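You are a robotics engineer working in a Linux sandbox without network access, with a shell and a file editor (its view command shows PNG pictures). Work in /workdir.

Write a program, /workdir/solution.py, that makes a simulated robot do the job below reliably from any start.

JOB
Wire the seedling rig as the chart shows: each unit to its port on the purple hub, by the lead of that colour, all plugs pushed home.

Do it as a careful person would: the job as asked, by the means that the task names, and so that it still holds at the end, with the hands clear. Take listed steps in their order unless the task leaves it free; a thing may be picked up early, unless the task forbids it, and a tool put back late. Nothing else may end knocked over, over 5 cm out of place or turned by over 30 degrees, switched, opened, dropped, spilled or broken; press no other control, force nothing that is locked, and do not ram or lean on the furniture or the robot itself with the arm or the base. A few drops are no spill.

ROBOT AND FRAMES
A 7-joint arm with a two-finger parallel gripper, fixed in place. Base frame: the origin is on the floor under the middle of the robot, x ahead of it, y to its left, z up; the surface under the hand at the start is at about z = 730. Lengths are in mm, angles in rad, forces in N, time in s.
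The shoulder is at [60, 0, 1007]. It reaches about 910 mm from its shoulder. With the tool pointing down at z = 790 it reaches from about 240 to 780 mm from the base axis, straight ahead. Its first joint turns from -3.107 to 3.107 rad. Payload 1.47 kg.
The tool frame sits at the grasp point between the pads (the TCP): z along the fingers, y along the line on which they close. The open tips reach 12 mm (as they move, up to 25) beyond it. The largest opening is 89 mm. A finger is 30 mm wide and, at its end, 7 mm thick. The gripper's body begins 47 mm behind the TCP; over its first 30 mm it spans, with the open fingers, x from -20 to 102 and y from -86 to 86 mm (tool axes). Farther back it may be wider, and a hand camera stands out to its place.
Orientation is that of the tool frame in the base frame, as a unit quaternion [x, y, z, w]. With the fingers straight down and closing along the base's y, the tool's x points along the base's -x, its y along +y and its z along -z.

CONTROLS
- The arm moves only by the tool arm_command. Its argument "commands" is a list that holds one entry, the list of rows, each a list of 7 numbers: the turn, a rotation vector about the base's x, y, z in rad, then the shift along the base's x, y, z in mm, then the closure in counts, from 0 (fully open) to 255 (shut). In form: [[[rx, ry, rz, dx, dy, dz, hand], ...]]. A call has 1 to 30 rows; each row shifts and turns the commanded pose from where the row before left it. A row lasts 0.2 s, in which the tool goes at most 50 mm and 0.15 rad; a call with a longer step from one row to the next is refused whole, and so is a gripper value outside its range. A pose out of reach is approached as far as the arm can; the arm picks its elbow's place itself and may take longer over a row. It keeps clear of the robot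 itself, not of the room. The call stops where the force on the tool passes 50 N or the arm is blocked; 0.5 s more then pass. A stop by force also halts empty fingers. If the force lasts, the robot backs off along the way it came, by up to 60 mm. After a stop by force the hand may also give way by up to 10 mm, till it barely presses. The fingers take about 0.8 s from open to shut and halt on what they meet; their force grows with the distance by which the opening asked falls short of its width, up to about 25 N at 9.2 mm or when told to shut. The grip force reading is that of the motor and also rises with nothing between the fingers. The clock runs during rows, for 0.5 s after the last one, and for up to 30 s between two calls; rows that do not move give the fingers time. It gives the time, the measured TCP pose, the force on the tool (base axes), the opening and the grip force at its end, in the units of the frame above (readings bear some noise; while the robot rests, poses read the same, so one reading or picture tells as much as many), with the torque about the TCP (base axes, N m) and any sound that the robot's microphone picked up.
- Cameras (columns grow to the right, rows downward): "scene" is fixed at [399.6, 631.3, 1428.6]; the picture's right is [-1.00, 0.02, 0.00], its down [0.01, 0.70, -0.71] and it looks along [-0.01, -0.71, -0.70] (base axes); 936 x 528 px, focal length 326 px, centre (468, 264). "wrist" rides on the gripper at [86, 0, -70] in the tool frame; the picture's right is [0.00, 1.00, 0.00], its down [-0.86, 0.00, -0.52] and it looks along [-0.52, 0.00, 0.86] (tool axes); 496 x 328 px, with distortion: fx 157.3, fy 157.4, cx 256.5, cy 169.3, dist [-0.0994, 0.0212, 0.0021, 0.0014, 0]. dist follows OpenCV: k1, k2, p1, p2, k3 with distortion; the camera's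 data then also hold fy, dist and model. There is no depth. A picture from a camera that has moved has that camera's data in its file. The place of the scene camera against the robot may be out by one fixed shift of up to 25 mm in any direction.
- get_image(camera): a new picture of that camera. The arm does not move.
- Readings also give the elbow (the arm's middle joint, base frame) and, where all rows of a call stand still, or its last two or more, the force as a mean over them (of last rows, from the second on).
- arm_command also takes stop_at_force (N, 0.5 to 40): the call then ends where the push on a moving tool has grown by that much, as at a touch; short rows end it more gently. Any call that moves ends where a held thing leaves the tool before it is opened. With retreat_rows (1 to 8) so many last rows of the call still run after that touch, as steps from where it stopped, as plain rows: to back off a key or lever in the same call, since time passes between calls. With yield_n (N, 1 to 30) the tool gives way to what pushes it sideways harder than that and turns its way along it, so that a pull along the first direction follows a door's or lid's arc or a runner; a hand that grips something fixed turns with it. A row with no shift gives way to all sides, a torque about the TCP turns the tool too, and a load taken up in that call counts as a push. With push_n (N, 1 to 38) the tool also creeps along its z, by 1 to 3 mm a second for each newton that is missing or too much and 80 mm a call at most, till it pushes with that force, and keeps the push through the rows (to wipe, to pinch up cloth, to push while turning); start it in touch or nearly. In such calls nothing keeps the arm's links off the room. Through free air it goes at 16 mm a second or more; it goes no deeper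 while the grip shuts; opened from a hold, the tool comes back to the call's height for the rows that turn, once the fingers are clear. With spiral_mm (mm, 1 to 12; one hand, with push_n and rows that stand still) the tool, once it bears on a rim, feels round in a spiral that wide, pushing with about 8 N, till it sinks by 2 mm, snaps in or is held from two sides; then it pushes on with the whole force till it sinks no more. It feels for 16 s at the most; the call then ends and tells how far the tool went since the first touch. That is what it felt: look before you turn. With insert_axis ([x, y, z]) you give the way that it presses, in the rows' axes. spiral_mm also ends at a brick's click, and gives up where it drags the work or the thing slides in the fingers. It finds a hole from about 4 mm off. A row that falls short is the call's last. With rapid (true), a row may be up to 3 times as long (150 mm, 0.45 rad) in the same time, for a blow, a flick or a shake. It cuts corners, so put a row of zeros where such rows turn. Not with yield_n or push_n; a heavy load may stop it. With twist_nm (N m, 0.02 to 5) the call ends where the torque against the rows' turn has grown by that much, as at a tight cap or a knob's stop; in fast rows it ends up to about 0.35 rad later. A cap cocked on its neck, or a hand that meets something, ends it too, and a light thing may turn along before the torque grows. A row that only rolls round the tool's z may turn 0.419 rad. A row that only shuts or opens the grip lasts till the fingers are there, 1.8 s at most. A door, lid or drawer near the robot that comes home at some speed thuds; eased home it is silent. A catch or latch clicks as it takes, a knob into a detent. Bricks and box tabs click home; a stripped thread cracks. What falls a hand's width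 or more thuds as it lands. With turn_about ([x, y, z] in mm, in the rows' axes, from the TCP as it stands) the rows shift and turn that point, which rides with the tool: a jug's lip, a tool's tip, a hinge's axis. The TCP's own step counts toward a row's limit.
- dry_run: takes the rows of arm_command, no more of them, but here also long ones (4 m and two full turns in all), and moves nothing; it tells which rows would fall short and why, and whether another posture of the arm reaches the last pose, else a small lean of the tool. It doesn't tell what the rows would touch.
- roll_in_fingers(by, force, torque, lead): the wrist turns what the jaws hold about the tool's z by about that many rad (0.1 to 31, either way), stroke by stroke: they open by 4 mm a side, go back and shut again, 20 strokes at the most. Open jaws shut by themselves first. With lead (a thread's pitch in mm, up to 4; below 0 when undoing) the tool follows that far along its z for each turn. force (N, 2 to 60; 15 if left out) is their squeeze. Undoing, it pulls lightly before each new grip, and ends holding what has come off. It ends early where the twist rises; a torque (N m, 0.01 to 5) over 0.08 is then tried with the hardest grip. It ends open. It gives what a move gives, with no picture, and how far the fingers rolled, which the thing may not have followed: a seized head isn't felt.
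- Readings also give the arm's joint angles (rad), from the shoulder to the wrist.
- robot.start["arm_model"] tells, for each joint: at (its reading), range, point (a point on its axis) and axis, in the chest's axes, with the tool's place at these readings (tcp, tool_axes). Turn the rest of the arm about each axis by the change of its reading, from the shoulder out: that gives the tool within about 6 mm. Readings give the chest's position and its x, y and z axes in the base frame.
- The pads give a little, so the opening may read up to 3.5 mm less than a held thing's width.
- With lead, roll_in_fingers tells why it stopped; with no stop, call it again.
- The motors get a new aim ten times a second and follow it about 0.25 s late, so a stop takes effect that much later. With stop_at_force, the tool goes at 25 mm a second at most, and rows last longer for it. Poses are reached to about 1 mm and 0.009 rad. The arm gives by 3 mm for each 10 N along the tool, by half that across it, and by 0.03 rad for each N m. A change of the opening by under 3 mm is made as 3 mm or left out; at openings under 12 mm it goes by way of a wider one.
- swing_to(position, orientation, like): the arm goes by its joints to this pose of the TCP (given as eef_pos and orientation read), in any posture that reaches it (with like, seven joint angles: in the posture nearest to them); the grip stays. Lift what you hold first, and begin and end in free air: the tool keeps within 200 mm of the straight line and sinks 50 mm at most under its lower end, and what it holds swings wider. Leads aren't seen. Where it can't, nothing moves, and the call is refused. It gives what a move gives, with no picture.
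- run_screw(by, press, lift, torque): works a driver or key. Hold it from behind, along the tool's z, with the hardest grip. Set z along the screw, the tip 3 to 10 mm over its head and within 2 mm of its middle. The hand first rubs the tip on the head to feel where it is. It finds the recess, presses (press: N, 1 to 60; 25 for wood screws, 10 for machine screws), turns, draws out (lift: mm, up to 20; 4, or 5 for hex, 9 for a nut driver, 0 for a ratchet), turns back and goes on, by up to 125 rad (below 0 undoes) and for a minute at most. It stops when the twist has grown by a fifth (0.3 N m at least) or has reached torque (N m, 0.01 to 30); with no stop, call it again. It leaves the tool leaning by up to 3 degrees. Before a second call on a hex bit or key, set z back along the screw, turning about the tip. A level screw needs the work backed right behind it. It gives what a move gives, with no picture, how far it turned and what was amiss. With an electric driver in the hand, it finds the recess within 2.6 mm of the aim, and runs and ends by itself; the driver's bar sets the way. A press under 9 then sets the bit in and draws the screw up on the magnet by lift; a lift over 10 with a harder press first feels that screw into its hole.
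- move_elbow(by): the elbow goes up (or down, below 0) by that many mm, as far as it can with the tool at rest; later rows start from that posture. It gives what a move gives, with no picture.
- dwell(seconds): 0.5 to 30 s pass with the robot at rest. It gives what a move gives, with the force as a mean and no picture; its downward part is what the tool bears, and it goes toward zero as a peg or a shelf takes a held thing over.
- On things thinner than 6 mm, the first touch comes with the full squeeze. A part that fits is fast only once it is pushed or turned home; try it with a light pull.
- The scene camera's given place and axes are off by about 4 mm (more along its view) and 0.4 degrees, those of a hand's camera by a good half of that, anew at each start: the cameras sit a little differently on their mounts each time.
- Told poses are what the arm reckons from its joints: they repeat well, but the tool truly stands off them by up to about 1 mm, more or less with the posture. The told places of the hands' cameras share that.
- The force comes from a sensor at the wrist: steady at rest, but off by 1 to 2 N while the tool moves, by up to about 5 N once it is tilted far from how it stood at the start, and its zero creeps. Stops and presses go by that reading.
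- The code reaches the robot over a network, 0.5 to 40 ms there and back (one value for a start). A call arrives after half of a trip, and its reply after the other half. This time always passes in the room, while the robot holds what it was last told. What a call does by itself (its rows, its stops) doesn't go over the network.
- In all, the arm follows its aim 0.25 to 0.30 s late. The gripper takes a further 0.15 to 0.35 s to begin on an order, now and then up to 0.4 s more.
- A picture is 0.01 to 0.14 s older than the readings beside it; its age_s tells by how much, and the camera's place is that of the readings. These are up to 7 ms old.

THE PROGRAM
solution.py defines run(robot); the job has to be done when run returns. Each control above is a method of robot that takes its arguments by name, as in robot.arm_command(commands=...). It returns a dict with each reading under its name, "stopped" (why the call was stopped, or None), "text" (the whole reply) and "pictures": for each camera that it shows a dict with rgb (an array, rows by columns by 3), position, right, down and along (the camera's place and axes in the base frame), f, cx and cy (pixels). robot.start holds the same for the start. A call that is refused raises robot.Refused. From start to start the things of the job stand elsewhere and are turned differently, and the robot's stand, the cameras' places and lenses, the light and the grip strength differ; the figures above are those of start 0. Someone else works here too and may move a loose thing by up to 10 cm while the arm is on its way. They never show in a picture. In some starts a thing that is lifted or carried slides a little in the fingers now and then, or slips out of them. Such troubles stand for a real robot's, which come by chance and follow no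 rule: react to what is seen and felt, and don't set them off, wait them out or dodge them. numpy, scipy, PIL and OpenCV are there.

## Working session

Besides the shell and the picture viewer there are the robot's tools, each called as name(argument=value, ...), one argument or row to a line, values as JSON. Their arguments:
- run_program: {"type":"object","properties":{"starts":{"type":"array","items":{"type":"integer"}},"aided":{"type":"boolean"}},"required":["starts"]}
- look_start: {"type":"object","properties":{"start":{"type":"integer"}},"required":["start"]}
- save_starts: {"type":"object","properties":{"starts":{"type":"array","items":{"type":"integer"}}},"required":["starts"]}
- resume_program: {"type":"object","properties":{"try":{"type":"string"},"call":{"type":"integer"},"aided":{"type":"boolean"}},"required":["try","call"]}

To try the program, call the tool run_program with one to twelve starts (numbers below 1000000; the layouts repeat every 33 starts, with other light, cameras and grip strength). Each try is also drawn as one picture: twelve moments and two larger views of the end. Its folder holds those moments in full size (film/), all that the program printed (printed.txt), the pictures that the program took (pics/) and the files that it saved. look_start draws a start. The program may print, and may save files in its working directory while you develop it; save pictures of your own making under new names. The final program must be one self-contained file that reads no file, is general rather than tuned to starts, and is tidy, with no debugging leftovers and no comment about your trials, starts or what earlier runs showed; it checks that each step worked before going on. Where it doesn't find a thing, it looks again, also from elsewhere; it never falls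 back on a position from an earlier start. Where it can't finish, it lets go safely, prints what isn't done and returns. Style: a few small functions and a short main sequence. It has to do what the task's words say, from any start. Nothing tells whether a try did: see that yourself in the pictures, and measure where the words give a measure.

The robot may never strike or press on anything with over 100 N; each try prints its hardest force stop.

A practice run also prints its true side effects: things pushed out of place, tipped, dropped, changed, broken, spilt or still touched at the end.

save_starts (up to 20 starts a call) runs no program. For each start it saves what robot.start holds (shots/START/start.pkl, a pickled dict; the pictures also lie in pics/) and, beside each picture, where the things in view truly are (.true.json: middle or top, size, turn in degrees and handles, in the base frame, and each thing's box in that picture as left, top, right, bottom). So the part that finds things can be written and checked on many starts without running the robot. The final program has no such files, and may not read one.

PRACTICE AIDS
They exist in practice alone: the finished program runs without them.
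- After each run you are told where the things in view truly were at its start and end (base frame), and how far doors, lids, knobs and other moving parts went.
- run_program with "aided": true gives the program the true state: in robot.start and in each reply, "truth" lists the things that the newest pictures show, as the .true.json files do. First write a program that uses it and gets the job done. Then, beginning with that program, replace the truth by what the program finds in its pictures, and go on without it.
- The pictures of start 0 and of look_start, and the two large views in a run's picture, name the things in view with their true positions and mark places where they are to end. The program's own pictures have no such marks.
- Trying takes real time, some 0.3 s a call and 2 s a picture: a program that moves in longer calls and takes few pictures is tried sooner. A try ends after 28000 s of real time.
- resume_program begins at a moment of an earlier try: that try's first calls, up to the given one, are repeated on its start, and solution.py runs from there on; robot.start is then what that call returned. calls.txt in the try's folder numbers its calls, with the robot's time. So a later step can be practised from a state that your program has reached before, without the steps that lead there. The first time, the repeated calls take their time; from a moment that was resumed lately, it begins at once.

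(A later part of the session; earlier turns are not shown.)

```bash
cd /workdir && cat v/bad.sh v/sum.sh v/t17.py; ls runs | tail -20; grep -h -B8 -A3 "snap" runs/024_start4/log.txt | head -150
```

```text
#!/bin/bash
# only the attempts that were not clean
for r in "$@"; do echo "== $r"; v/sum.sh $r | awk '{n=gsub(/\|/,"|")} NF&&(/sweep|rock[0-9][0-9]|rock[4-9]|T:|MEND|DRAG|DRAW|EXC|LOST|thud|stopped|press/ || n>1){print}' | sed -E 's/err\(a([-0-9.]+) b[-0-9.]+ z[-0-9.]+ (tilt[0-9]+) dir[-0-9.]+\)/\2/g; s/\[#[0-9]+ /[/g; s/ m0\.0 / /; s/regrip /rg/g; s/nudge /n/g; s/( s0){3,}/ s0+/g' | cut -c1-${W:-420}; done
#!/bin/bash
# one line per attempt
grep -v "^  #" /workdir/runs/$1/log.txt | awk '
/^(PLAN|SHIFT|DRAW|MEND|DRAG)/{flush(); gsub(/\.[0-9],/,","); gsub(/ s[01]\.[0-9]*\)/,")"); gsub(/,6 h/," h"); sub(/PLAN /,""); sub(/lean /,"L"); sub(/mess /,"m"); sub(/ land /," @"); printf "\n%s", $0; next}
/^tap/{nt++; next}
/^push/{np++; gsub(/[][,]/,""); lf=$NF; F=$9; next}
/^hover/{flush(); $1="";$3="";$4=""; gsub(/  +/," "); printf " |%s", $0; next}
/^deck/{printf " d%s", $2; nt=0; sw=0; next}
/^(TROUBLE|LOST)/{flush(); $2=""; sub(/TROUBLE /,"T:"); printf " %s", substr($0,1,34); next}
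/^rock/{nr++; next}
/^snap/{flush(); printf " j%s", $2; next}
/^sweep/{flush(); if(!sw) printf " sweep%s", $2; sw=1; if($NF=="True") printf "!"; next}
/^(regrip|cord|higher|anew)/{flush(); printf " %s %s", $1, $2; next}
/^Traceback/{printf " EXC"}
/^press/{flush(); printf " press w%s", $3; next}
/^EVENT/{flush(); printf " [%s %s]", $2, $3; next}
/^search/{flush(); if ($0 ~ /\[\]/) printf " s0"; next}
function flush(){ if(nr) printf " rock%d", nr; nr=0; if(nt) printf " t%d", nt; if(np) printf " p%d(%s,F%s)", np, lf, F; nt=0; np=0}
END{flush(); print ""}'
# every snap: travel and forces, with the true seat height in the next picture that shows it
import sys,re,ast,glob,pickle,numpy as np
sys.path.insert(0,'/workdir')
import final as S
out=[]
for run in sorted(glob.glob(f'/workdir/runs/{sys.argv[1]}_start*')):
    D=pickle.load(open(run+'/data.pkl','rb')); L=open(run+'/log.txt').read().split('\n'); P=[]; how=''; n=0
    for i,l in enumerate(L):
        w=l.split()
        if l.startswith('  #'): n=int(w[0][1:])
        if l.startswith('PLAN'): colour,name,lean=w[1],w[2],w[w.index('lean')+1]
        if l.startswith('DRAW'): colour,name,lean=w[2],w[3],'re'
        if l.startswith('press'): name=w[1]
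        if l.startswith(('tap','regrip','press')): P=[]; how=w[0]
        if l.startswith('push'):
            m=re.match(r'push (\[.*?\]) (\[.*?\]) left (\S+)',l); P.append((float(m[3]),ast.literal_eval(m[2])[2]))
        if l.startswith('EVENT') and 'snap' in l:
            nx=next((x for x in L[i+1:i+3] if x.startswith('push')),None)
            if nx:
                m=re.match(r'push (\[.*?\]) (\[.*?\]) left (\S+)',nx); Q=P+[(float(m[3]),ast.literal_eval(m[2])[2])]
            else: Q=P
            pop=next((int(re.search(r'#(\d+)',x)[1]) for x in L[i:] if x.startswith('EVENT') and 'pop' in x),1e9); z=None
            for e in D['log']:
                if n<e['n']<pop or (n<e['n'] and pop-n>60 and z is None and e['n']<n+400 and 0):
                    for t in e['truth'] or []:
                        if t['name'].endswith('plug'):
                            c=(np.array(t['centre'])-D['origin'])@D['frame']-S.SOCKETS[name]
                            if np.linalg.norm(c[:2])<5 and z is None: z=round(c[2]-(11 if S.PIN[colour]==14 else 13))
            out.append((z,how,run.split('start')[1],name,colour,lean,[(round(a-Q[-1][0],1),f) for a,f in Q[-4:]],round(Q[0][0]-Q[-1][0],1) if Q else None))
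import collections
plain=[o for o in out if o[1]=='tap' and o[0] is not None and o[0]<=1 and o[6][-2][0]>=2.5 and o[6][-1][1]<13]
print('plain',len(plain),collections.Counter(o[0] for o in plain))
for o in sorted((o for o in out if o not in plain and not (o[0] is None and o[1]=='tap' and o[6][-2][0]>=2.5 and o[6][-1][1]<13)),key=lambda o:(o[1],str(o[0]))): print(*o)
021_start24
021_start3
021_start31
021_start5
021_start7
022_start13
023_start13
024_start1
024_start16
024_start18
024_start19
024_start2
024_start20
024_start22
024_start23
024_start24
024_start25
024_start4
024_start6
025_start4
push [-18.91, 34.58, 75.1, 2.59, -0.67] [-0.4, 0.2, 8.9] left 7.5
push [-18.91, 34.58, 75.1, 2.59, -0.67] [-0.4, 0.2, 8.9] left 7.5
  #57 arm_c 1  t 88.3 real 136 [327.4, 355.8, 804.6] F [-1.2, -1.0, 10.4] w 12.0 q [1.02, 0.12, -0.0, 2.52, -1.61, 0.45, -0.87]  
push [-18.91, 34.72, 74.6, 2.59, -0.67] [-1.4, 0.1, 10.8] left 7.0
  #58 arm_c 1  t 89.0 real 137 [327.4, 355.9, 804.2] F [-0.3, -1.8, 11.9] w 12.0 q [1.02, 0.12, -0.0, 2.52, -1.61, 0.46, -0.86]  
push [-18.84, 34.79, 74.2, 2.59, -0.68] [-1.3, -1.1, 12.3] left 6.7
  #59 arm_c 1  t 89.8 real 138 [327.4, 355.7, 803.8] F [-1.1, -0.9, 13.3] w 12.0 q [1.02, 0.13, -0.0, 2.52, -1.62, 0.45, -0.85]  
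push [-18.98, 34.65, 73.8, 2.59, -0.68] [-1.3, 0.1, 13.7] left 6.3
  #60 arm_c 1  t 90.5 real 140 [327.1, 355.7, 801.0] F [0.8, 0.4, 9.7] w 12.0 q [1.02, 0.13, -0.0, 2.52, -1.63, 0.45, -0.85] snap 
EVENT #60 snap 
push [-19.19, 34.86, 71.0, 2.59, -0.67] [1.0, -0.3, 10.1] left 3.4
snap 2.9 10.1
  #61 arm_c 1  t 91.3 real 142 [327.3, 355.6, 801.1] F [1.6, 3.1, 3.3] w 12.0 q [1.01, 0.13, -0.0, 2.52, -1.63, 0.44, -0.85]  
  #62 arm_c 1  t 92.1 real 143 [327.3, 355.7, 801.2] F [1.2, 2.2, 1.9] w 12.0 q [1.01, 0.13, -0.0, 2.52, -1.62, 0.44, -0.86]  
  #63 arm_c 1  t 92.8 real 145 [327.4, 355.7, 801.2] F [1.7, 3.0, -0.2] w 12.0 q [1.01, 0.13, -0.0, 2.52, -1.61, 0.44, -0.87]  
--
  #106 arm_c 1  t 143.6 real 221 [295.7, 514.5, 804.9] F [-0.8, -1.8, 11.6] w 11.6 q [1.01, 0.47, -0.07, 2.3, -0.78, -0.38, -2.69]  
push [71.28, 169.09, 74.9, -2.59, -0.68] [-1.6, -0.7, 12.2] left 6.8
  #107 arm_c 1  t 144.4 real 223 [295.9, 514.8, 804.1] F [-0.5, -0.7, 12.1] w 11.6 q [1.02, 0.47, -0.07, 2.3, -0.78, -0.38, -2.69]  
push [71.64, 169.16, 74.1, -2.59, -0.68] [-0.6, -0.1, 12.7] left 6.2
  #108 arm_c 1  t 145.2 real 224 [296.1, 514.7, 803.8] F [-1.0, -0.7, 13.5] w 11.6 q [1.02, 0.47, -0.08, 2.3, -0.77, -0.39, -2.7]  
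push [71.71, 168.95, 73.8, -2.59, -0.68] [-0.9, 0.3, 14.1] left 5.9
  #109 arm_c 1  t 145.9 real 225 [296.1, 515.0, 803.8] F [-0.5, -1.5, 14.8] w 11.6 q [1.03, 0.47, -0.09, 2.3, -0.76, -0.39, -2.7]  
push [71.92, 169.16, 73.8, -2.59, -0.68] [-1.2, -0.7, 15.4] left 5.9
  #110 arm_c 1  t 146.7 real 226 [295.6, 514.6, 800.1] F [0.7, 0.9, 10.6] w 11.6 q [1.04, 0.48, -0.1, 2.3, -0.76, -0.4, -2.71] snap 
EVENT #110 snap 
push [71.28, 169.23, 70.1, -2.59, -0.68] [1.4, 0.2, 11.2] left 2.1
snap 3.8 11.2
  #111 arm_c 1  t 147.4 real 227 [295.7, 514.6, 800.2] F [0.2, 2.9, 5.9] w 11.6 q [1.03, 0.48, -0.08, 2.3, -0.77, -0.39, -2.7]  
  #112 arm_c 1  t 148.2 real 228 [295.7, 514.6, 800.3] F [1.0, 4.0, 2.9] w 11.6 q [1.02, 0.48, -0.07, 2.3, -0.78, -0.38, -2.69]  
  #113 arm_c 1  t 149.0 real 229 [295.6, 514.6, 800.4] F [1.3, 3.9, 0.8] w 11.6 q [1.01, 0.48, -0.07, 2.29, -0.79, -0.37, -2.68]  
--
  #151 arm_c 1  t 207.2 real 324 [266.4, 418.1, 806.5] F [0.0, -1.8, 10.1] w 12.0 q [-1.32, -0.22, 2.52, 2.43, -1.04, 0.4, -1.19]  
push [-17.74, 121.9, 76.5, 2.59, -0.57] [-0.9, -1.2, 10.5] left 6.9
  #152 arm_c 1  t 208.0 real 326 [266.3, 418.3, 806.1] F [-1.0, -2.2, 12.1] w 12.0 q [-1.32, -0.22, 2.52, 2.43, -1.04, 0.39, -1.19]  
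push [-17.67, 122.12, 76.1, 2.59, -0.57] [-1.9, -0.8, 12.5] left 6.5
  #153 arm_c 1  t 208.7 real 327 [266.2, 418.2, 805.9] F [0.4, -1.1, 12.2] w 12.0 q [-1.31, -0.22, 2.52, 2.43, -1.05, 0.39, -1.18]  
push [-17.81, 122.12, 75.9, 2.59, -0.57] [-0.1, -1.0, 12.6] left 6.4
  #154 arm_c 1  t 209.5 real 329 [266.3, 418.2, 805.5] F [-0.8, -1.9, 14.5] w 12.0 q [-1.31, -0.22, 2.51, 2.43, -1.05, 0.39, -1.18]  
push [-17.74, 122.05, 75.5, 2.59, -0.57] [-1.6, -0.7, 14.9] left 5.9
  #155 arm_c 1  t 210.3 real 330 [266.1, 417.7, 801.5] F [0.6, 2.4, 7.4] w 12.0 q [-1.31, -0.24, 2.51, 2.43, -1.06, 0.37, -1.17] snap 
EVENT #155 snap 
push [-18.23, 121.84, 71.5, 2.59, -0.57] [2.5, 1.3, 7.8] left 1.9
snap 4.0 7.8
  #156 arm_c 1  t 211.0 real 331 [266.1, 417.8, 801.5] F [1.0, 2.7, 3.5] w 12.0 q [-1.32, -0.23, 2.51, 2.43, -1.05, 0.37, -1.18]  
  #157 arm_c 1  t 211.8 real 332 [266.1, 417.8, 801.6] F [0.6, 2.9, 0.2] w 12.0 q [-1.32, -0.23, 2.51, 2.43, -1.04, 0.37, -1.19]  
  #158 arm_c 1  t 212.5 real 333 [266.1, 417.8, 801.6] F [0.4, 2.9, 0.1] w 12.0 q [-1.32, -0.23, 2.52, 2.43, -1.04, 0.37, -1.19]  
--
  #203 arm_c 1  t 270.0 real 438 [362.4, 465.0, 803.9] F [-1.7, -2.2, 12.2] w 12.0 q [0.8, 0.44, 0.04, 2.07, 1.13, 0.66, 1.06]  
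push [83.21, 86.89, 73.9, -1.94, -0.67] [-2.2, -0.5, 12.8] left 6.7
  #204 arm_c 1  t 270.8 real 440 [362.3, 464.9, 803.8] F [-1.1, -0.7, 11.9] w 12.0 q [0.8, 0.43, 0.04, 2.08, 1.13, 0.65, 1.05]  
push [83.06, 86.89, 73.8, -1.94, -0.67] [-0.7, 0.2, 12.5] left 6.6
  #205 arm_c 1  t 271.5 real 442 [362.2, 464.6, 803.3] F [-1.7, -1.7, 15.0] w 12.0 q [0.8, 0.44, 0.04, 2.07, 1.13, 0.65, 1.04]  
push [82.78, 86.75, 73.3, -1.94, -0.68] [-1.9, -0.1, 15.6] left 6.2
  #206 arm_c 1  t 272.3 real 444 [362.2, 464.7, 803.1] F [-1.6, -1.9, 15.2] w 12.0 q [0.8, 0.44, 0.05, 2.07, 1.13, 0.65, 1.04]  
push [82.85, 86.82, 73.1, -1.94, -0.68] [-1.9, -0.3, 15.8] left 6.0
  #207 arm_c 1  t 273.1 real 446 [362.1, 465.0, 799.8] F [0.1, 1.6, 10.8] w 12.0 q [0.8, 0.44, 0.05, 2.08, 1.14, 0.64, 1.04] snap 
EVENT #207 snap 
push [82.99, 87.11, 69.8, -1.95, -0.67] [1.8, 0.9, 11.4] left 2.6
snap 3.4 11.4
  #208 arm_c 1  t 273.8 real 448 [362.0, 464.9, 799.9] F [2.2, 4.6, 3.9] w 12.0 q [0.8, 0.44, 0.05, 2.08, 1.14, 0.64, 1.04]  
  #209 arm_c 1  t 274.6 real 450 [362.1, 465.1, 800.0] F [1.1, 1.8, 3.7] w 12.0 q [0.81, 0.44, 0.04, 2.07, 1.13, 0.64, 1.06]  
  #210 arm_c 1  t 275.3 real 453 [362.0, 465.2, 800.0] F [2.0, 3.3, 0.3] w 12.0 q [0.81, 0.44, 0.04, 2.08, 1.13, 0.64, 1.06]  
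--
push [-11.51, 74.51, 75.3, 2.59, -1.06] [-0.3, -0.0, 8.8] left 7.5
push [-11.51, 74.51, 75.3, 2.59, -1.06] [-0.3, -0.0, 8.8] left 7.5
  #368 arm_c 1  t 465.5 real 831 [304.2, 389.0, 804.9] F [-1.1, -0.9, 9.7] w 12.0 q [1.11, 0.27, 0.23, 2.5, -1.83, 0.98, -0.43]  
push [-11.72, 74.58, 74.9, 2.59, -1.06] [-1.2, 0.0, 10.4] left 7.1
  #369 arm_c 1  t 466.3 real 833 [304.2, 389.0, 804.4] F [-1.3, -1.6, 11.9] w 12.0 q [1.11, 0.27, 0.23, 2.5, -1.83, 0.98, -0.43]  
push [-11.72, 74.58, 74.4, 2.59, -1.06] [-1.9, -0.3, 12.6] left 6.7
  #370 arm_c 1  t 467.0 real 835 [304.1, 389.3, 803.9] F [-1.1, -0.9, 13.5] w 12.0 q [1.11, 0.27, 0.23, 2.5, -1.83, 0.98, -0.42]  
push [-11.58, 74.86, 73.9, 2.59, -1.06] [-1.2, 0.0, 14.2] left 6.2
  #371 arm_c 1  t 467.8 real 837 [304.3, 389.1, 800.0] F [1.6, 1.7, 7.3] w 12.0 q [1.11, 0.29, 0.23, 2.5, -1.84, 0.99, -0.41] snap 
EVENT #371 snap 
push [-11.58, 74.58, 70.0, 2.59, -1.06] [2.5, -0.1, 8.0] left 2.3
snap 3.9 8.0
  #372 arm_c 1  t 468.6 real 839 [304.4, 389.1, 800.0] F [3.1, 4.2, 0.5] w 12.0 q [1.11, 0.28, 0.23, 2.5, -1.84, 0.98, -0.42]  
  #373 arm_c 1  t 469.3 real 840 [304.5, 389.2, 800.1] F [0.9, 2.4, 1.9] w 12.0 q [1.11, 0.28, 0.23, 2.5, -1.84, 0.98, -0.42]  
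  #374 arm_c 1  t 470.1 real 843 [304.6, 389.3, 800.1] F [0.4, 1.0, 0.3] w 12.0 q [1.11, 0.28, 0.22, 2.5, -1.83, 0.97, -0.43]  
--
  #420 arm_c 1  t 541.5 real 1013 [316.2, 390.9, 812.6] F [0.1, -1.3, 11.1] w 12.0 q [1.47, 0.23, -0.48, 2.29, 0.17, 0.6, 0.08]  
push [-1.92, 67.41, 82.6, 0.0, 0.05] [-0.9, -1.2, 11.6] left 7.9
  #421 arm_c 1  t 542.2 real 1014 [316.2, 390.7, 812.1] F [-1.4, -1.4, 13.0] w 12.0 q [1.47, 0.24, -0.47, 2.29, 0.17, 0.6, 0.07]  
push [-2.06, 67.27, 82.1, 0.0, 0.05] [-2.0, -0.2, 13.5] left 7.3
  #422 arm_c 1  t 543.0 real 1016 [316.1, 390.6, 812.1] F [-0.1, -0.9, 12.9] w 12.0 q [1.47, 0.23, -0.47, 2.29, 0.17, 0.59, 0.08]  
push [-2.2, 67.27, 82.1, 0.0, 0.06] [-0.8, -0.8, 13.4] left 7.4
  #423 arm_c 1  t 543.7 real 1018 [316.1, 390.6, 811.8] F [-0.3, -1.4, 14.4] w 12.0 q [1.47, 0.23, -0.47, 2.29, 0.17, 0.59, 0.08]  
push [-2.2, 67.27, 81.8, 0.0, 0.06] [-1.3, -1.0, 14.9] left 7.1
  #424 arm_c 1  t 544.5 real 1020 [316.1, 390.5, 807.8] F [1.0, 1.0, 8.6] w 12.0 q [1.47, 0.24, -0.47, 2.3, 0.18, 0.58, 0.07] snap 
EVENT #424 snap 
push [-2.27, 67.2, 77.8, 0.0, 0.06] [1.4, -0.2, 9.1] left 3.1
snap 4.0 9.1
  #425 arm_c 1  t 545.3 real 1022 [315.9, 390.0, 807.7] F [0.9, 3.6, 2.4] w 12.0 q [1.47, 0.24, -0.47, 2.3, 0.18, 0.58, 0.07]  
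  #426 arm_c 1  t 546.0 real 1024 [315.8, 389.9, 807.8] F [1.1, 3.4, 0.9] w 12.0 q [1.47, 0.24, -0.47, 2.3, 0.18, 0.58, 0.07]  
  #427 arm_c 1  t 546.8 real 1026 [315.8, 390.0, 807.8] F [0.5, 2.3, 2.1] w 12.0 q [1.46, 0.24, -0.47, 2.29, 0.18, 0.59, 0.07]  
--
  #463 arm_c 1  t 593.0 real 1084 [449.4, 361.9, 804.7] F [-0.5, -0.5, 9.3] w 12.0 q [0.52, 0.33, 0.21, 2.25, 1.55, 0.32, 1.04]  
push [71.43, -47.49, 74.7, -2.59, -0.67] [-0.3, 0.1, 10.1] left 7.1
  #464 arm_c 1  t 593.7 real 1085 [449.4, 361.9, 804.3] F [-0.9, -1.0, 10.6] w 12.0 q [0.52, 0.33, 0.21, 2.25, 1.56, 0.32, 1.03]  
push [71.43, -47.49, 74.3, -2.59, -0.67] [-1.0, 0.0, 11.4] left 6.7
  #465 arm_c 1  t 594.5 real 1086 [449.3, 362.0, 804.0] F [-1.3, -1.4, 12.5] w 12.0 q [0.52, 0.33, 0.21, 2.25, 1.56, 0.32, 1.03]  
push [71.43, -47.35, 74.0, -2.59, -0.68] [-1.5, 0.0, 13.3] left 6.4
  #466 arm_c 1  t 595.2 real 1087 [449.3, 361.9, 803.6] F [-1.0, -0.9, 13.4] w 12.0 q [0.52, 0.33, 0.21, 2.25, 1.57, 0.32, 1.02]  
push [71.36, -47.42, 73.6, -2.59, -0.68] [-1.0, 0.2, 14.2] left 6.1
  #467 arm_c 1  t 596.0 real 1089 [449.5, 362.0, 799.2] F [0.7, 1.0, 9.3] w 12.0 q [0.52, 0.34, 0.21, 2.24, 1.58, 0.31, 1.0] snap 
EVENT #467 snap 
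push [71.57, -47.5, 69.2, -2.59, -0.68] [1.6, 0.3, 10.1] left 1.6
snap 4.5 10.1
  #468 arm_c 1  t 596.8 real 1090 [449.4, 362.1, 799.4] F [3.2, 3.6, 2.2] w 12.0 q [0.52, 0.34, 0.21, 2.24, 1.57, 0.31, 1.02]  
  #469 arm_c 1  t 597.5 real 1091 [449.4, 362.1, 799.4] F [3.3, 2.7, 0.8] w 12.0 q [0.52, 0.34, 0.21, 2.24, 1.56, 0.31, 1.03]  
  #470 arm_c 1  t 598.3 real 1092 [449.6, 362.1, 799.5] F [1.0, 1.0, 2.4] w 12.0 q [0.52, 0.34, 0.21, 2.24, 1.55, 0.31, 1.04]  
--
  #527 arm_c 1  t 677.8 real 1214 [407.4, 284.3, 803.8] F [0.1, -1.4, 8.8] w 12.0 q [0.63, 0.21, -0.23, 2.59, 2.0, 0.92, 0.38]  
push [-13.21, -72.42, 73.8, -2.59, -1.05] [-1.4, 0.1, 9.1] left 6.9
  #528 arm_c 1  t 678.6 real 1215 [407.4, 284.3, 803.7] F [-0.6, -1.9, 10.8] w 12.0 q [0.63, 0.21, -0.23, 2.59, 2.0, 0.92, 0.38]  
push [-13.21, -72.42, 73.7, -2.59, -1.05] [-2.3, 0.2, 11.1] left 6.8
  #529 arm_c 1  t 679.3 real 1216 [407.5, 284.2, 803.5] F [1.0, -1.0, 11.5] w 12.0 q [0.62, 0.22, -0.23, 2.59, 2.0, 0.92, 0.37]  
push [-13.21, -72.56, 73.5, -2.59, -1.06] [-0.5, -0.3, 11.8] left 6.7
  #530 arm_c 1  t 680.1 real 1218 [407.5, 284.1, 803.1] F [0.4, -1.1, 13.3] w 12.0 q [0.62, 0.22, -0.23, 2.59, 2.01, 0.93, 0.37]  
push [-13.28, -72.63, 73.1, -2.59, -1.06] [-1.0, 0.1, 13.6] left 6.3
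  #531 arm_c 1  t 680.9 real 1219 [407.5, 284.2, 799.3] F [2.6, 0.0, 7.3] w 12.0 q [0.62, 0.23, -0.23, 2.59, 2.02, 0.93, 0.36] snap 
EVENT #531 snap 
push [-13.21, -72.56, 69.3, -2.59, -1.06] [1.3, -0.7, 7.6] left 2.4
snap 3.9 7.6
  #532 arm_c 1  t 681.6 real 1220 [407.5, 284.4, 799.3] F [5.0, 1.7, 0.4] w 12.0 q [0.63, 0.23, -0.23, 2.59, 2.02, 0.92, 0.36]  
  #533 arm_c 1  t 682.4 real 1221 [407.6, 284.4, 799.3] F [3.6, 1.7, 0.9] w 12.0 q [0.63, 0.23, -0.23, 2.58, 2.01, 0.92, 0.37]  
  #534 arm_c 1  t 683.1 real 1222 [407.7, 284.4, 799.3] F [2.6, 0.2, 2.0] w 12.0 q [0.63, 0.23, -0.23, 2.58, 2.01, 0.92, 0.37]  
--
  #572 arm_c 1  t 733.0 real 1314 [534.3, 277.0, 803.5] F [-1.0, -0.4, 10.7] w 12.0 q [1.11, 0.53, -0.63, 1.98, -2.65, -0.1, -0.06]  
push [71.08, -167.56, 73.5, 2.59, -0.68] [-1.0, 0.3, 11.1] left 6.8
  #573 arm_c 1  t 733.7 real 1315 [534.2, 277.2, 803.0] F [-1.4, -0.6, 12.2] w 12.0 q [1.11, 0.53, -0.62, 1.98, -2.65, -0.09, -0.06]  
push [71.15, -167.35, 73.0, 2.59, -0.68] [-1.4, 0.4, 12.6] left 6.3
  #574 arm_c 1  t 734.5 real 1316 [534.2, 277.2, 802.6] F [-1.9, -0.3, 13.2] w 12.0 q [1.1, 0.52, -0.62, 1.98, -2.65, -0.09, -0.06]  
push [71.15, -167.35, 72.6, 2.59, -0.68] [-1.6, 1.0, 13.6] left 6.0
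  #575 arm_c 1  t 735.2 real 1317 [534.2, 277.3, 802.2] F [-1.3, -0.5, 14.5] w 12.0 q [1.11, 0.52, -0.62, 1.99, -2.65, -0.08, -0.06]  
push [71.22, -167.28, 72.2, 2.59, -0.68] [-1.3, 0.4, 14.9] left 5.7
  #576 arm_c 1  t 736.0 real 1319 [533.8, 277.2, 798.4] F [1.2, 1.5, 10.0] w 12.0 q [1.09, 0.53, -0.6, 1.98, -2.65, -0.08, -0.06] snap 
EVENT #576 snap 
push [70.87, -167.07, 68.4, 2.6, -0.68] [1.9, 0.0, 10.4] left 1.8
snap 4.0 10.4
  #577 arm_c 1  t 736.8 real 1320 [533.9, 277.3, 798.4] F [1.9, 1.5, 5.1] w 12.0 q [1.09, 0.53, -0.61, 1.98, -2.65, -0.09, -0.06]  
  #578 arm_c 1  t 737.5 real 1321 [533.6, 277.2, 798.5] F [3.0, 2.2, 1.8] w 12.0 q [1.1, 0.53, -0.61, 1.98, -2.65, -0.09, -0.07]  
  #579 arm_c 1  t 738.3 real 1322 [533.4, 277.2, 798.6] F [3.3, 1.6, 0.3] w 12.0 q [1.1, 0.53, -0.61, 1.97, -2.65, -0.1, -0.07]  
--
regrip 12.0
push [-12.09, -27.74, 73.2, -2.6, -1.06] [0.0, 0.0, 0.0] left 6.8
  #633 arm_c 1  t 818.8 real 1474 [376.5, 316.6, 803.2] F [-1.3, -0.2, 3.7] w 12.0 q [0.37, 0.19, 0.16, 2.62, 2.15, 0.82, 0.3]  
push [-12.09, -27.74, 73.2, -2.6, -1.06] [-0.6, 0.7, 3.7] left 6.8
  #634 arm_c 1  t 819.6 real 1476 [376.6, 316.6, 803.2] F [-1.6, 0.0, 7.1] w 12.0 q [0.37, 0.19, 0.16, 2.62, 2.15, 0.82, 0.3]  
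push [-12.02, -27.81, 73.2, -2.6, -1.06] [-0.7, 1.1, 7.1] left 6.8
```

```bash
cd /workdir && python v/t17.py 024 2>&1 | cut -c1-200 | head -70; grep -n "PLAN blue AIR" runs/024_start4/log.txt; awk '/PLAN blue AIR/{f=1} f' runs/024_start4/log.txt | grep -v "^  #" | head -50
```

```text
plain 94 Counter({0: 77, 1: 17})
0 press 18 B green 45 [(3.2, 13.8), (3.0, 15.2), (2.3, 14.8), (0.0, 15.6)] 3.5
0 regrip 20 P2 black 30 [(1.9, 2.2), (2.0, 7.1), (1.3, 7.8), (0.0, 7.8)] 1.9
0 regrip 22 C red 52 [(4.9, 11.9), (4.3, 13.9), (4.0, 15.3), (0.0, 9.8)] 5.4
0 regrip 23 SOIL red 45 [(4.1, 16.6), (4.1, 16.6), (4.1, 18.4), (0.0, 12.4)] 6.0
0 regrip 23 A yellow 38 [(4.7, 9.4), (4.0, 10.8), (4.0, 12.5), (0.0, 6.5)] 5.2
0 regrip 24 D blue 38 [(1.0, 0.0), (0.9, 1.6), (0.6, 5.4), (0.0, 4.9)] 1.0
0 regrip 6 TANK green 52 [(4.3, 16.5), (4.2, 17.4), (4.1, 18.7), (0.0, 14.6)] 6.4
1 regrip 1 P2 black 45 [(1.6, 3.2), (1.5, 4.9), (1.5, 6.6), (0.0, 7.9)] 1.5
1 regrip 16 P2 black 38 [(3.7, 10.5), (3.2, 14.3), (3.3, 14.2), (0.0, 11.2)] 4.3
1 regrip 18 C red 58 [(3.1, 10.5), (3.0, 11.6), (2.7, 13.7), (0.0, 7.7)] 3.2
1 regrip 19 P2 black 30 [(4.1, 16.5), (3.9, 18.9), (3.8, 19.8), (0.0, 13.7)] 5.4
1 regrip 20 C red 30 [(3.8, 12.1), (3.3, 13.9), (3.1, 14.2), (0.0, 10.4)] 4.4
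1 regrip 22 LIGHT yellow 52 [(0.1, 1.7), (0.0, 3.4), (0.1, 4.7), (0.0, 6.9)] 0.1
1 regrip 22 D blue 38 [(0.1, 1.2), (0.1, 3.8), (0.1, 4.8), (0.0, 7.8)] 0.1
1 regrip 23 P2 black 52 [(3.9, 11.9), (3.6, 12.3), (3.4, 13.5), (0.0, 8.2)] 4.0
1 regrip 25 C red 30 [(3.9, 9.3), (3.7, 12.0), (3.2, 14.1), (0.0, 7.5)] 4.0
1 regrip 4 D blue 30 [(1.5, 3.7), (1.5, 7.1), (1.2, 7.8), (0.0, 7.7)] 1.5
None regrip 1 FAN white 52 [(4.5, 11.2), (4.3, 12.4), (3.9, 13.6), (0.0, 10.0)] 4.9
None regrip 18 B green 45 [(0.9, 15.8), (0.8, 17.6), (0.5, 19.4), (0.0, 22.3)] 1.5
None regrip 18 P1 white 38 [(4.7, 11.1), (4.5, 12.9), (3.9, 14.5), (0.0, 9.5)] 4.8
None regrip 22 P1 white 58 [(4.5, 12.6), (4.4, 13.1), (4.1, 14.6), (0.0, 10.6)] 5.3
None regrip 24 P1 white 30 [(2.2, 5.3), (1.7, 7.4), (1.1, 7.4), (0.0, 7.6)] 2.2
None regrip 25 P1 white 38 [(1.9, 2.9), (1.9, 7.7), (0.8, 8.2), (0.0, 8.0)] 1.8
None regrip 4 P1 white 30 [(4.4, 11.1), (4.3, 11.8), (3.9, 13.6), (0.0, 7.6)] 4.4
0 tap 1 LIGHT yellow 52 [(4.8, 14.6), (2.7, 13.7), (2.7, 14.5), (0.0, 13.2)] 12.6
0 tap 2 SOIL red 58 [(5.5, 15.4), (5.2, 16.7), (4.1, 17.2), (0.0, 14.1)] 12.3
0 tap 23 B green 58 [(4.5, 16.9), (4.1, 19.4), (4.3, 19.0), (0.0, 13.0)] 12.4
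0 tap 24 P2 black 58 [(4.3, 14.6), (4.1, 16.3), (3.9, 15.9), (0.0, 15.1)] 9.1
1 tap 1 C red 38 [(4.0, 15.4), (3.5, 16.7), (2.8, 17.1), (0.0, 13.1)] 11.7
1 tap 1 D blue 52 [(3.3, 12.6), (2.9, 14.0), (2.6, 15.6), (0.0, 13.6)] 11.9
1 tap 1 AIR blue 52 [(3.8, 14.3), (3.4, 15.2), (2.5, 12.5), (0.0, 13.6)] 11.4
1 tap 19 C red 45 [(3.7, 12.9), (3.1, 14.2), (3.0, 14.9), (0.0, 13.2)] 9.7
1 tap 2 A yellow 52 [(3.4, 12.2), (3.1, 13.8), (2.6, 15.2), (0.0, 13.0)] 9.7
1 tap 22 A yellow 30 [(3.3, 12.9), (3.0, 13.9), (2.8, 14.5), (0.0, 14.4)] 9.4
1 tap 22 P2 black 38 [(3.6, 14.5), (3.6, 15.8), (3.8, 16.8), (0.0, 14.0)] 8.3
1 tap 24 AIR blue 52 [(3.4, 13.5), (3.1, 14.6), (3.0, 15.9), (0.0, 13.3)] 10.0
1 tap 6 B green 30 [(3.2, 13.6), (3.2, 13.1), (3.0, 14.3), (0.0, 13.1)] 9.7
2 tap 19 PUMP black 52 [(3.2, 11.7), (3.0, 13.7), (2.8, 14.9), (0.0, 13.4)] 7.2
2 tap 4 AIR blue 52 [(3.0, 14.1), (3.0, 14.2), (2.3, 16.9), (0.0, 13.2)] 11.1
None tap 1 LIGHT yellow 52 [(1.7, 16.1), (1.6, 16.8), (0.6, 17.2), (0.0, 18.6)] 10.2
None tap 16 TANK green 52 [(1.7, 14.5), (1.7, 15.3), (1.3, 18.1), (0.0, 18.1)] 12.1
None tap 19 B green 58 [(1.2, 12.8), (1.1, 16.1), (1.1, 15.2), (0.0, 16.9)] 9.9
None tap 19 P1 white 58 [(3.3, 11.8), (2.8, 13.7), (2.4, 15.6), (0.0, 13.2)] 6.9
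None tap 2 B green 58 [(1.2, 13.2), (1.2, 16.6), (1.1, 17.7), (0.0, 17.9)] 11.4
None tap 20 AIR blue 52 [(2.8, 14.4), (2.7, 16.0), (0.3, 15.2), (0.0, 16.7)] 9.4
None tap 22 B green 45 [(2.9, 15.1), (0.4, 12.8), (0.4, 15.5), (0.0, 17.1)] 11.1
None tap 24 TANK green 52 [(1.0, 14.1), (1.0, 15.6), (0.7, 17.4), (0.0, 18.1)] 12.0
None tap 25 TANK green 52 [(1.0, 13.2), (1.1, 13.8), (0.7, 16.8), (0.0, 17.2)] 10.3
1053:PLAN blue AIR (-90.5,298.6,6 h1.98 s0.97) lean 52 mess 0.01 land 0
PLAN blue AIR (-90.5,298.6,6 h1.98 s0.97) lean 52 mess 0.01 land 0
close (-91.7,298.3,6 h2.00 s0.98) true(-90.4,299.8,6.0 h-1.15 tilt90)
touch [0.43, 0.34, -0.88]
hover 46 [2.29, -0.66] err(a-1.6 b0.9 z0.1 tilt1 dir-2.5)
tap [0.42, 0.56, -0.48]
tap [-0.19, -0.07, -0.22]
deck 0.5
tap [-0.02, 0.27, -1.2]
push [75.83, 53.18, 82.5, 2.3, -0.67] [1.1, 0.5, 0.8] left 14.8
push [76.04, 53.25, 82.1, 2.3, -0.67] [0.9, 0.4, 1.4] left 14.4
push [76.25, 53.47, 81.0, 2.3, -0.67] [1.0, 0.2, 2.4] left 13.4
push [76.11, 53.47, 80.5, 2.3, -0.67] [1.6, 0.3, 3.4] left 12.9
push [76.18, 53.54, 79.9, 2.3, -0.67] [1.2, 0.1, 4.7] left 12.3
push [76.53, 53.61, 76.9, 2.3, -0.67] [0.2, -0.2, 3.4] left 9.3
push [76.39, 53.61, 76.7, 2.3, -0.67] [1.3, 0.2, 4.3] left 9.1
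push [76.46, 53.39, 75.8, 2.3, -0.67] [-1.7, 0.6, 6.4] left 8.2
push [76.46, 53.39, 75.8, 2.3, -0.67] [-1.7, 0.6, 6.4] left 8.2
push [76.32, 53.54, 75.5, 2.29, -0.67] [-0.3, -0.0, 7.9] left 7.9
push [76.46, 53.54, 75.2, 2.29, -0.67] [-1.0, -0.3, 9.6] left 7.6
push [76.46, 53.54, 75.2, 2.29, -0.67] [-1.0, -0.3, 9.6] left 7.6
push [76.53, 53.61, 74.7, 2.29, -0.67] [-1.5, -0.3, 11.3] left 7.2
push [76.25, 53.47, 74.8, 2.29, -0.67] [-0.5, -0.0, 11.1] left 7.3
push [76.18, 53.68, 74.2, 2.29, -0.68] [-1.8, -0.2, 14.1] left 6.7
push [76.04, 53.68, 74.1, 2.3, -0.68] [-0.3, 0.1, 14.2] left 6.7
push [76.32, 53.82, 73.4, 2.29, -0.68] [-1.3, -0.0, 16.9] left 6.0
EVENT #682 snap 
push [76.39, 53.61, 71.2, 2.3, -0.67] [0.0, -0.5, 13.2] left 3.7
snap 2.3 13.2
OVERVIEW blue 47
search black 48 [-9.0, 398.0] ['(-9.8,436.8,6 h-3.12 s0.96)', '(-9.8,398.9,6 h-3.12 s0.95)'] T(-7,436,6 t90) T(-7,398,6 t90)
SHIFT black P2 (-9.8,436.8,6 h-3.12 s0.96) lean 17 mess 0.0
close (-4.9,436.8,6 h-3.14 s0.85) true(-7.3,436.0,6.0 h-3.13 tilt90)
touch [0.38, -0.13, -0.25]
to [-130.2, 329.8, 28.9, -2.4, 0.3]
search black 50 [-130.0, 330.0] ['(-20.2,344.2,6 h-2.35 s0.97)', '(-132.3,329.0,6 h-2.29 s0.96)'] T(-131,329,6 t90) T(-18,343,6 t90)
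PLAN black P2 (-132.3,329.0,6 h-2.29 s0.96) lean 45 mess 0.0 land 150.0
close (-131.2,330.1,6 h-2.29 s0.90) true(-130.6,328.9,6.0 h-2.29 tilt90)
touch [-0.38, -0.15, -0.49]
hang [-164.84, 230.0, 440.0, -3.94, -0.6]
hover 52 [2.59, -0.79] err(a0.2 b1.4 z-1.5 tilt1 dir-0.0)
tap [0.31, -0.23, 1.62]
tap [-0.5, 0.49, 1.14]
deck -1.1
tap [0.27, -0.37, -0.3]
tap [0.26, -0.26, 0.15]
tap [-0.07, 0.84, -1.15]
push [-19.01, -97.79, 78.0, 2.59, -0.79] [0.2, 0.1, 0.8] left 10.8
push [-19.01, -97.79, 78.1, 2.59, -0.79] [-0.4, -0.1, 2.5] left 10.9
push [-19.3, -97.93, 77.0, 2.59, -0.79] [1.1, 0.4, 4.2] left 10.0
push [-19.15, -97.79, 76.5, 2.59, -0.79] [-1.0, -0.3, 5.4] left 9.5
```

```bash
cd /workdir && cat v/mk.py; ls v/*.py | head -60; cat runs/025_start4/log.txt | cut -c1-170 | head -60
```

```text
# mk.py RUN CLOSURE exp.py : solution.py for resume_program
import pickle,sys,glob,numpy as np
run,closure,exp=sys.argv[1:4]
D=pickle.load(open(f'/workdir/runs/{run}/data.pkl','rb'))
st=pickle.load(open(f"/workdir/shots/{int(run.split('start')[1])%33}/start.pkl",'rb'))
parts=[open(f).read().strip('\n') for f in sorted(glob.glob('/workdir/src/[0-9]*.py'))]
yaw=float(np.arctan2(D['frame'][1,0],D['frame'][0,0]))
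tail=f'''
def run(robot):
    spy = Spy(robot)
    spy.start = dict(robot.start)
    spy.start.setdefault("arm_model", {st['arm_model']!r}); spy.start.setdefault("chest position", {st['chest position']!r})
    arm = Arm(spy)
    arm.set_frame(np.array({D['origin'].tolist()!r}), {yaw!r})
    arm.mount, arm.tint, arm.closure = np.array({D['mount'].tolist()!r}), np.array({np.array(D['tint']).tolist()!r}), {closure}
    try:
        experiment(arm)
    except Exception:
        note(traceback.format_exc()); print(traceback.format_exc()[-600:])
    pickle.dump(dict(log=LOG, origin=arm.origin, frame=arm.frame, mount=arm.mount, tint=arm.tint), open("data.pkl", "wb"))
def seat(arm, name):
    t = arm.robot.get_image(camera="scene")["truth"]
    return [(n, np.round(c - SOCKETS[name], 1).tolist(), tl) for n, c, h, tl in plugs_of(arm) if np.linalg.norm((c - SOCKETS[name])[:2]) < 12]
'''
open('/workdir/solution.py','w').write('\n\n\n'.join(parts+[open('/workdir/src/dev.py').read(),tail,open(exp).read()]))
v/big.py
v/cols.py
v/crop.py
v/cross.py
v/data.py
v/det.py
v/e1.py
v/e2.py
v/exp_head.py
v/fake.py
v/fing.py
v/geo.py
v/hand.py
v/lay.py
v/lib0.py
v/mk.py
v/mont.py
v/ortho.py
v/ov.py
v/seat.py
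v/show.py
v/t1.py
v/t10.py
v/t11.py
v/t12.py
v/t13.py
v/t14.py
v/t15.py
v/t16.py
v/t17.py
v/t18.py
v/t19.py
v/t2.py
v/t20.py
v/t21.py
v/t22.py
v/t23.py
v/t24.py
v/t3.py
v/t4.py
v/t5.py
v/t6.py
v/t7.py
v/t8.py
v/t9.py
v/traps.py
v/tri.py
v/zoom.py
  #1 pic scene 0 
  #2 arm_c 1  t 876.2 real 1163 [381.0, 436.7, 801.0] F [-0.6, -0.9, 15.7] w 12.0 q [1.21, 0.41, -0.13, 2.13, -1.14, 0.62, -1.01]  
  #3 pic scene 1 
  #4 arm_c 1  t 877.0 real 1166 [381.0, 436.6, 800.9] F [-0.1, 0.0, 16.9] w 12.0 q [1.21, 0.41, -0.13, 2.13, -1.14, 0.62, -1.01]  
  #5 pic scene 2 
  #6 arm_c 1  t 877.8 real 1168 [381.0, 436.6, 800.9] F [-0.1, 0.1, 16.7] w 12.0 q [1.21, 0.41, -0.13, 2.13, -1.14, 0.62, -1.01]  
  #7 pic scene 3 
  #8 arm_c 1  t 878.6 real 1170 [381.0, 436.5, 800.7] F [-0.7, -0.7, 18.4] w 12.0 q [1.21, 0.41, -0.13, 2.13, -1.15, 0.62, -1.0]  
  #9 pic scene 4 
  #10 arm_c 1  t 879.4 real 1173 [380.9, 436.5, 800.6] F [0.1, -1.7, 20.2] w 12.0 q [1.21, 0.41, -0.13, 2.13, -1.15, 0.62, -1.0]  
  #11 pic scene 5 
  #12 arm_c 1  t 880.1 real 1176 [380.9, 436.4, 800.6] F [-0.2, 0.2, 19.9] w 12.0 q [1.21, 0.41, -0.13, 2.13, -1.15, 0.61, -1.0]  
  #13 pic scene 6 
  #14 arm_c 1  t 880.9 real 1178 [380.7, 436.5, 800.7] F [0.6, -0.4, 21.0] w 12.0 q [1.21, 0.41, -0.13, 2.13, -1.15, 0.61, -0.99]  
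  #15 pic scene 7 
  #16 arm_c 1  t 881.7 real 1181 [380.8, 436.5, 800.5] F [-0.8, -1.3, 23.1] w 12.0 q [1.21, 0.41, -0.13, 2.13, -1.15, 0.61, -1.0]  
  #17 pic scene 8 
  #18 arm_c 1  t 882.5 real 1184 [380.9, 436.4, 800.7] F [4.4, 5.1, 8.3] w 12.0 q [1.2, 0.41, -0.13, 2.13, -1.14, 0.61, -1.01]  
  #19 arm_c 1  t 883.2 real 1186 [381.0, 436.4, 800.8] F [4.0, 5.9, 3.5] w 12.0 q [1.2, 0.41, -0.12, 2.13, -1.13, 0.61, -1.02]  
  #20 arm_c 1  t 884.0 real 1188 [381.1, 436.5, 800.9] F [3.2, 5.1, 2.5] w 12.0 q [1.2, 0.41, -0.12, 2.13, -1.13, 0.61, -1.03]  
  #21 arm_c 1  t 884.8 real 1189 [381.2, 436.6, 801.0] F [2.6, 3.8, 1.7] w 12.0 q [1.2, 0.41, -0.12, 2.13, -1.12, 0.61, -1.03]  
  #22 arm_c 1  t 886.8 real 1193 [381.5, 436.6, 801.2] F [-0.17, 0.44, 0.95] w 23.6 q [1.19, 0.41, -0.12, 2.13, -1.12, 0.61, -1.04]  
  #23 arm_c 6  t 888.5 real 1195 [361.8, 434.7, 885.6] F [-0.3, 0.0, -0.2] w 23.6 q [1.19, 0.2, -0.04, 2.15, -0.92, 0.78, -1.26]  
  #24 pic scene 9 
  #25 arm_c 1  t 889.3 real 1197 [360.6, 431.6, 885.1] F [-0.2, 0.1, -0.1] w 23.6 q [1.18, 0.19, -0.04, 2.16, -0.91, 0.77, -1.26]  
  #26 swing   t 891.6 real 1198 [404.1, 435.1, 889.0] F [-0.2, 0.1, 0.1] w 23.6 q [0.95, 0.36, -0.05, 1.81, 0.02, 0.98, 0.1]  
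  #27 arm_c 2  t 892.6 real 1199 [403.8, 435.3, 847.7] F [-0.4, 0.5, 0.5] w 23.6 q [0.94, 0.41, -0.04, 1.85, 0.03, 0.87, 0.09]  
  #28 arm_c 1  t 893.4 real 1201 [404.3, 434.1, 847.4] F [-0.3, 0.5, 0.4] w 23.6 q [0.94, 0.41, -0.05, 1.86, 0.02, 0.87, 0.1]  
  #29 arm_c 1  t 894.1 real 1202 [404.0, 434.3, 847.5] F [-0.5, 0.5, 0.4] w 23.6 q [0.94, 0.41, -0.05, 1.86, 0.02, 0.87, 0.1]  
  #30 arm_c 1 {'stop_at_force': 12} t 895.6 real 1204 [403.8, 434.2, 828.6] F [-0.6, 0.4, 0.0] w 23.6 q [0.94, 0.44, -0.04, 1.87, 0.02, 0.83, 0.1]  
  #31 arm_c 1  t 896.3 real 1205 [403.8, 434.4, 828.7] F [-0.6, -0.1, -0.2] w 23.6 q [0.94, 0.44, -0.04, 1.87, 0.03, 0.83, 0.09]  
  #32 arm_c 1  t 897.1 real 1206 [404.1, 435.7, 827.5] F [-0.7, 0.0, -0.1] w 23.6 q [0.94, 0.45, -0.04, 1.86, 0.03, 0.83, 0.09]  
  #33 arm_c 1  t 897.9 real 1207 [403.7, 434.9, 828.6] F [-0.3, 0.1, -0.2] w 23.6 q [0.94, 0.45, -0.04, 1.86, 0.02, 0.84, 0.1]  
  #34 arm_c 3  t 899.0 real 1209 [403.6, 434.9, 828.4] F [-0.34, 0.15, -0.27] w 23.6 q [0.94, 0.45, -0.04, 1.86, 0.02, 0.84, 0.1]  
  #35 arm_c 1  t 900.4 real 1211 [403.5, 435.0, 828.4] F [-0.46, 0.43, -0.26] w 5.6 q [0.94, 0.45, -0.04, 1.86, 0.02, 0.84, 0.1]  
press AIR 5.6 [0.1, 0.3, 0.0]
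push [90.91, 36.59, 98.4, 0.0, -0.0] [0.1, 0.3, 0.0] left 12.1
  #36 arm_c 1  t 901.1 real 1213 [403.5, 435.1, 828.4] F [-1.0, -0.1, 1.9] w 5.6 q [0.94, 0.45, -0.04, 1.86, 0.02, 0.84, 0.1]  
push [90.98, 36.67, 98.4, 0.0, -0.0] [-0.6, 0.3, 2.2] left 12.1
  #37 arm_c 1  t 901.9 real 1214 [403.4, 434.9, 828.4] F [-1.0, 0.1, 4.9] w 5.6 q [0.94, 0.45, -0.04, 1.87, 0.02, 0.83, 0.1]  
push [90.77, 36.59, 98.4, 0.0, -0.0] [-0.5, 0.4, 5.2] left 12.1
  #38 arm_c 1  t 902.7 real 1215 [403.5, 434.9, 828.4] F [-1.2, -0.1, 6.5] w 5.6 q [0.94, 0.45, -0.04, 1.86, 0.02, 0.83, 0.1]  
push [90.84, 36.52, 98.4, 0.0, -0.0] [-0.8, 0.4, 6.8] left 12.1
  #39 arm_c 1  t 903.4 real 1217 [403.8, 435.2, 828.2] F [-1.3, -0.5, 7.7] w 5.6 q [0.94, 0.45, -0.04, 1.86, 0.02, 0.83, 0.1]  
push [91.26, 36.52, 98.2, 0.0, 0.0] [-1.1, 0.2, 8.0] left 11.9
  #40 arm_c 1  t 904.2 real 1218 [404.1, 435.4, 827.6] F [-0.6, -0.2, 9.0] w 5.6 q [0.94, 0.45, -0.04, 1.87, 0.02, 0.83, 0.1]  
push [91.62, 36.45, 97.6, 0.0, 0.0] [-0.4, -0.1, 9.3] left 11.3
  #41 arm_c 1  t 905.0 real 1220 [404.1, 435.4, 827.6] F [-1.0, -0.4, 10.4] w 5.6 q [0.94, 0.45, -0.04, 1.87, 0.01, 0.83, 0.1]  
push [91.62, 36.45, 97.6, 0.0, 0.0] [-0.9, 0.1, 10.7] left 11.3
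  #42 arm_c 1  t 905.7 real 1221 [404.1, 435.5, 827.6] F [-1.6, -1.2, 11.9] w 5.6 q [0.94, 0.45, -0.04, 1.87, 0.01, 0.83, 0.11]  
push [91.69, 36.52, 97.6, 0.0, 0.0] [-1.8, -0.1, 12.2] left 11.3
  #43 arm_c 1  t 906.5 real 1223 [404.1, 435.4, 827.6] F [-1.2, -0.6, 12.9] w 5.6 q [0.94, 0.45, -0.04, 1.87, 0.02, 0.82, 0.1]  
push [91.62, 36.45, 97.6, 0.0, 0.01] [-1.1, 0.1, 13.2] left 11.3
  #44 arm_c 1  t 907.2 real 1224 [404.1, 435.6, 827.6] F [-1.9, -1.4, 16.1] w 5.6 q [0.94, 0.45, -0.04, 1.87, 0.02, 0.82, 0.1]  
push [91.76, 36.59, 97.6, 0.0, 0.01] [-2.2, 0.0, 16.4] left 11.3
  #45 arm_c 1  t 908.0 real 1226 [404.1, 435.6, 827.6] F [-1.4, -0.3, 15.8] w 5.6 q [0.94, 0.44, -0.04, 1.87, 0.02, 0.81, 0.1]  
push [91.76, 36.59, 97.6, 0.0, 0.01] [-1.1, 0.4, 16.1] left 11.3
  #46 arm_c 1  t 908.8 real 1227 [404.1, 435.6, 827.6] F [-1.8, -0.9, 17.5] w 5.6 q [0.94, 0.44, -0.04, 1.87, 0.02, 0.81, 0.1]  
push [91.76, 36.59, 97.6, 0.0, 0.01] [-1.8, 0.3, 17.8] left 11.3
  #47 arm_c 1  t 909.5 real 1228 [403.9, 435.6, 827.5] F [-1.3, -1.0, 19.7] w 5.6 q [0.94, 0.44, -0.04, 1.88, 0.01, 0.81, 0.11]  
```

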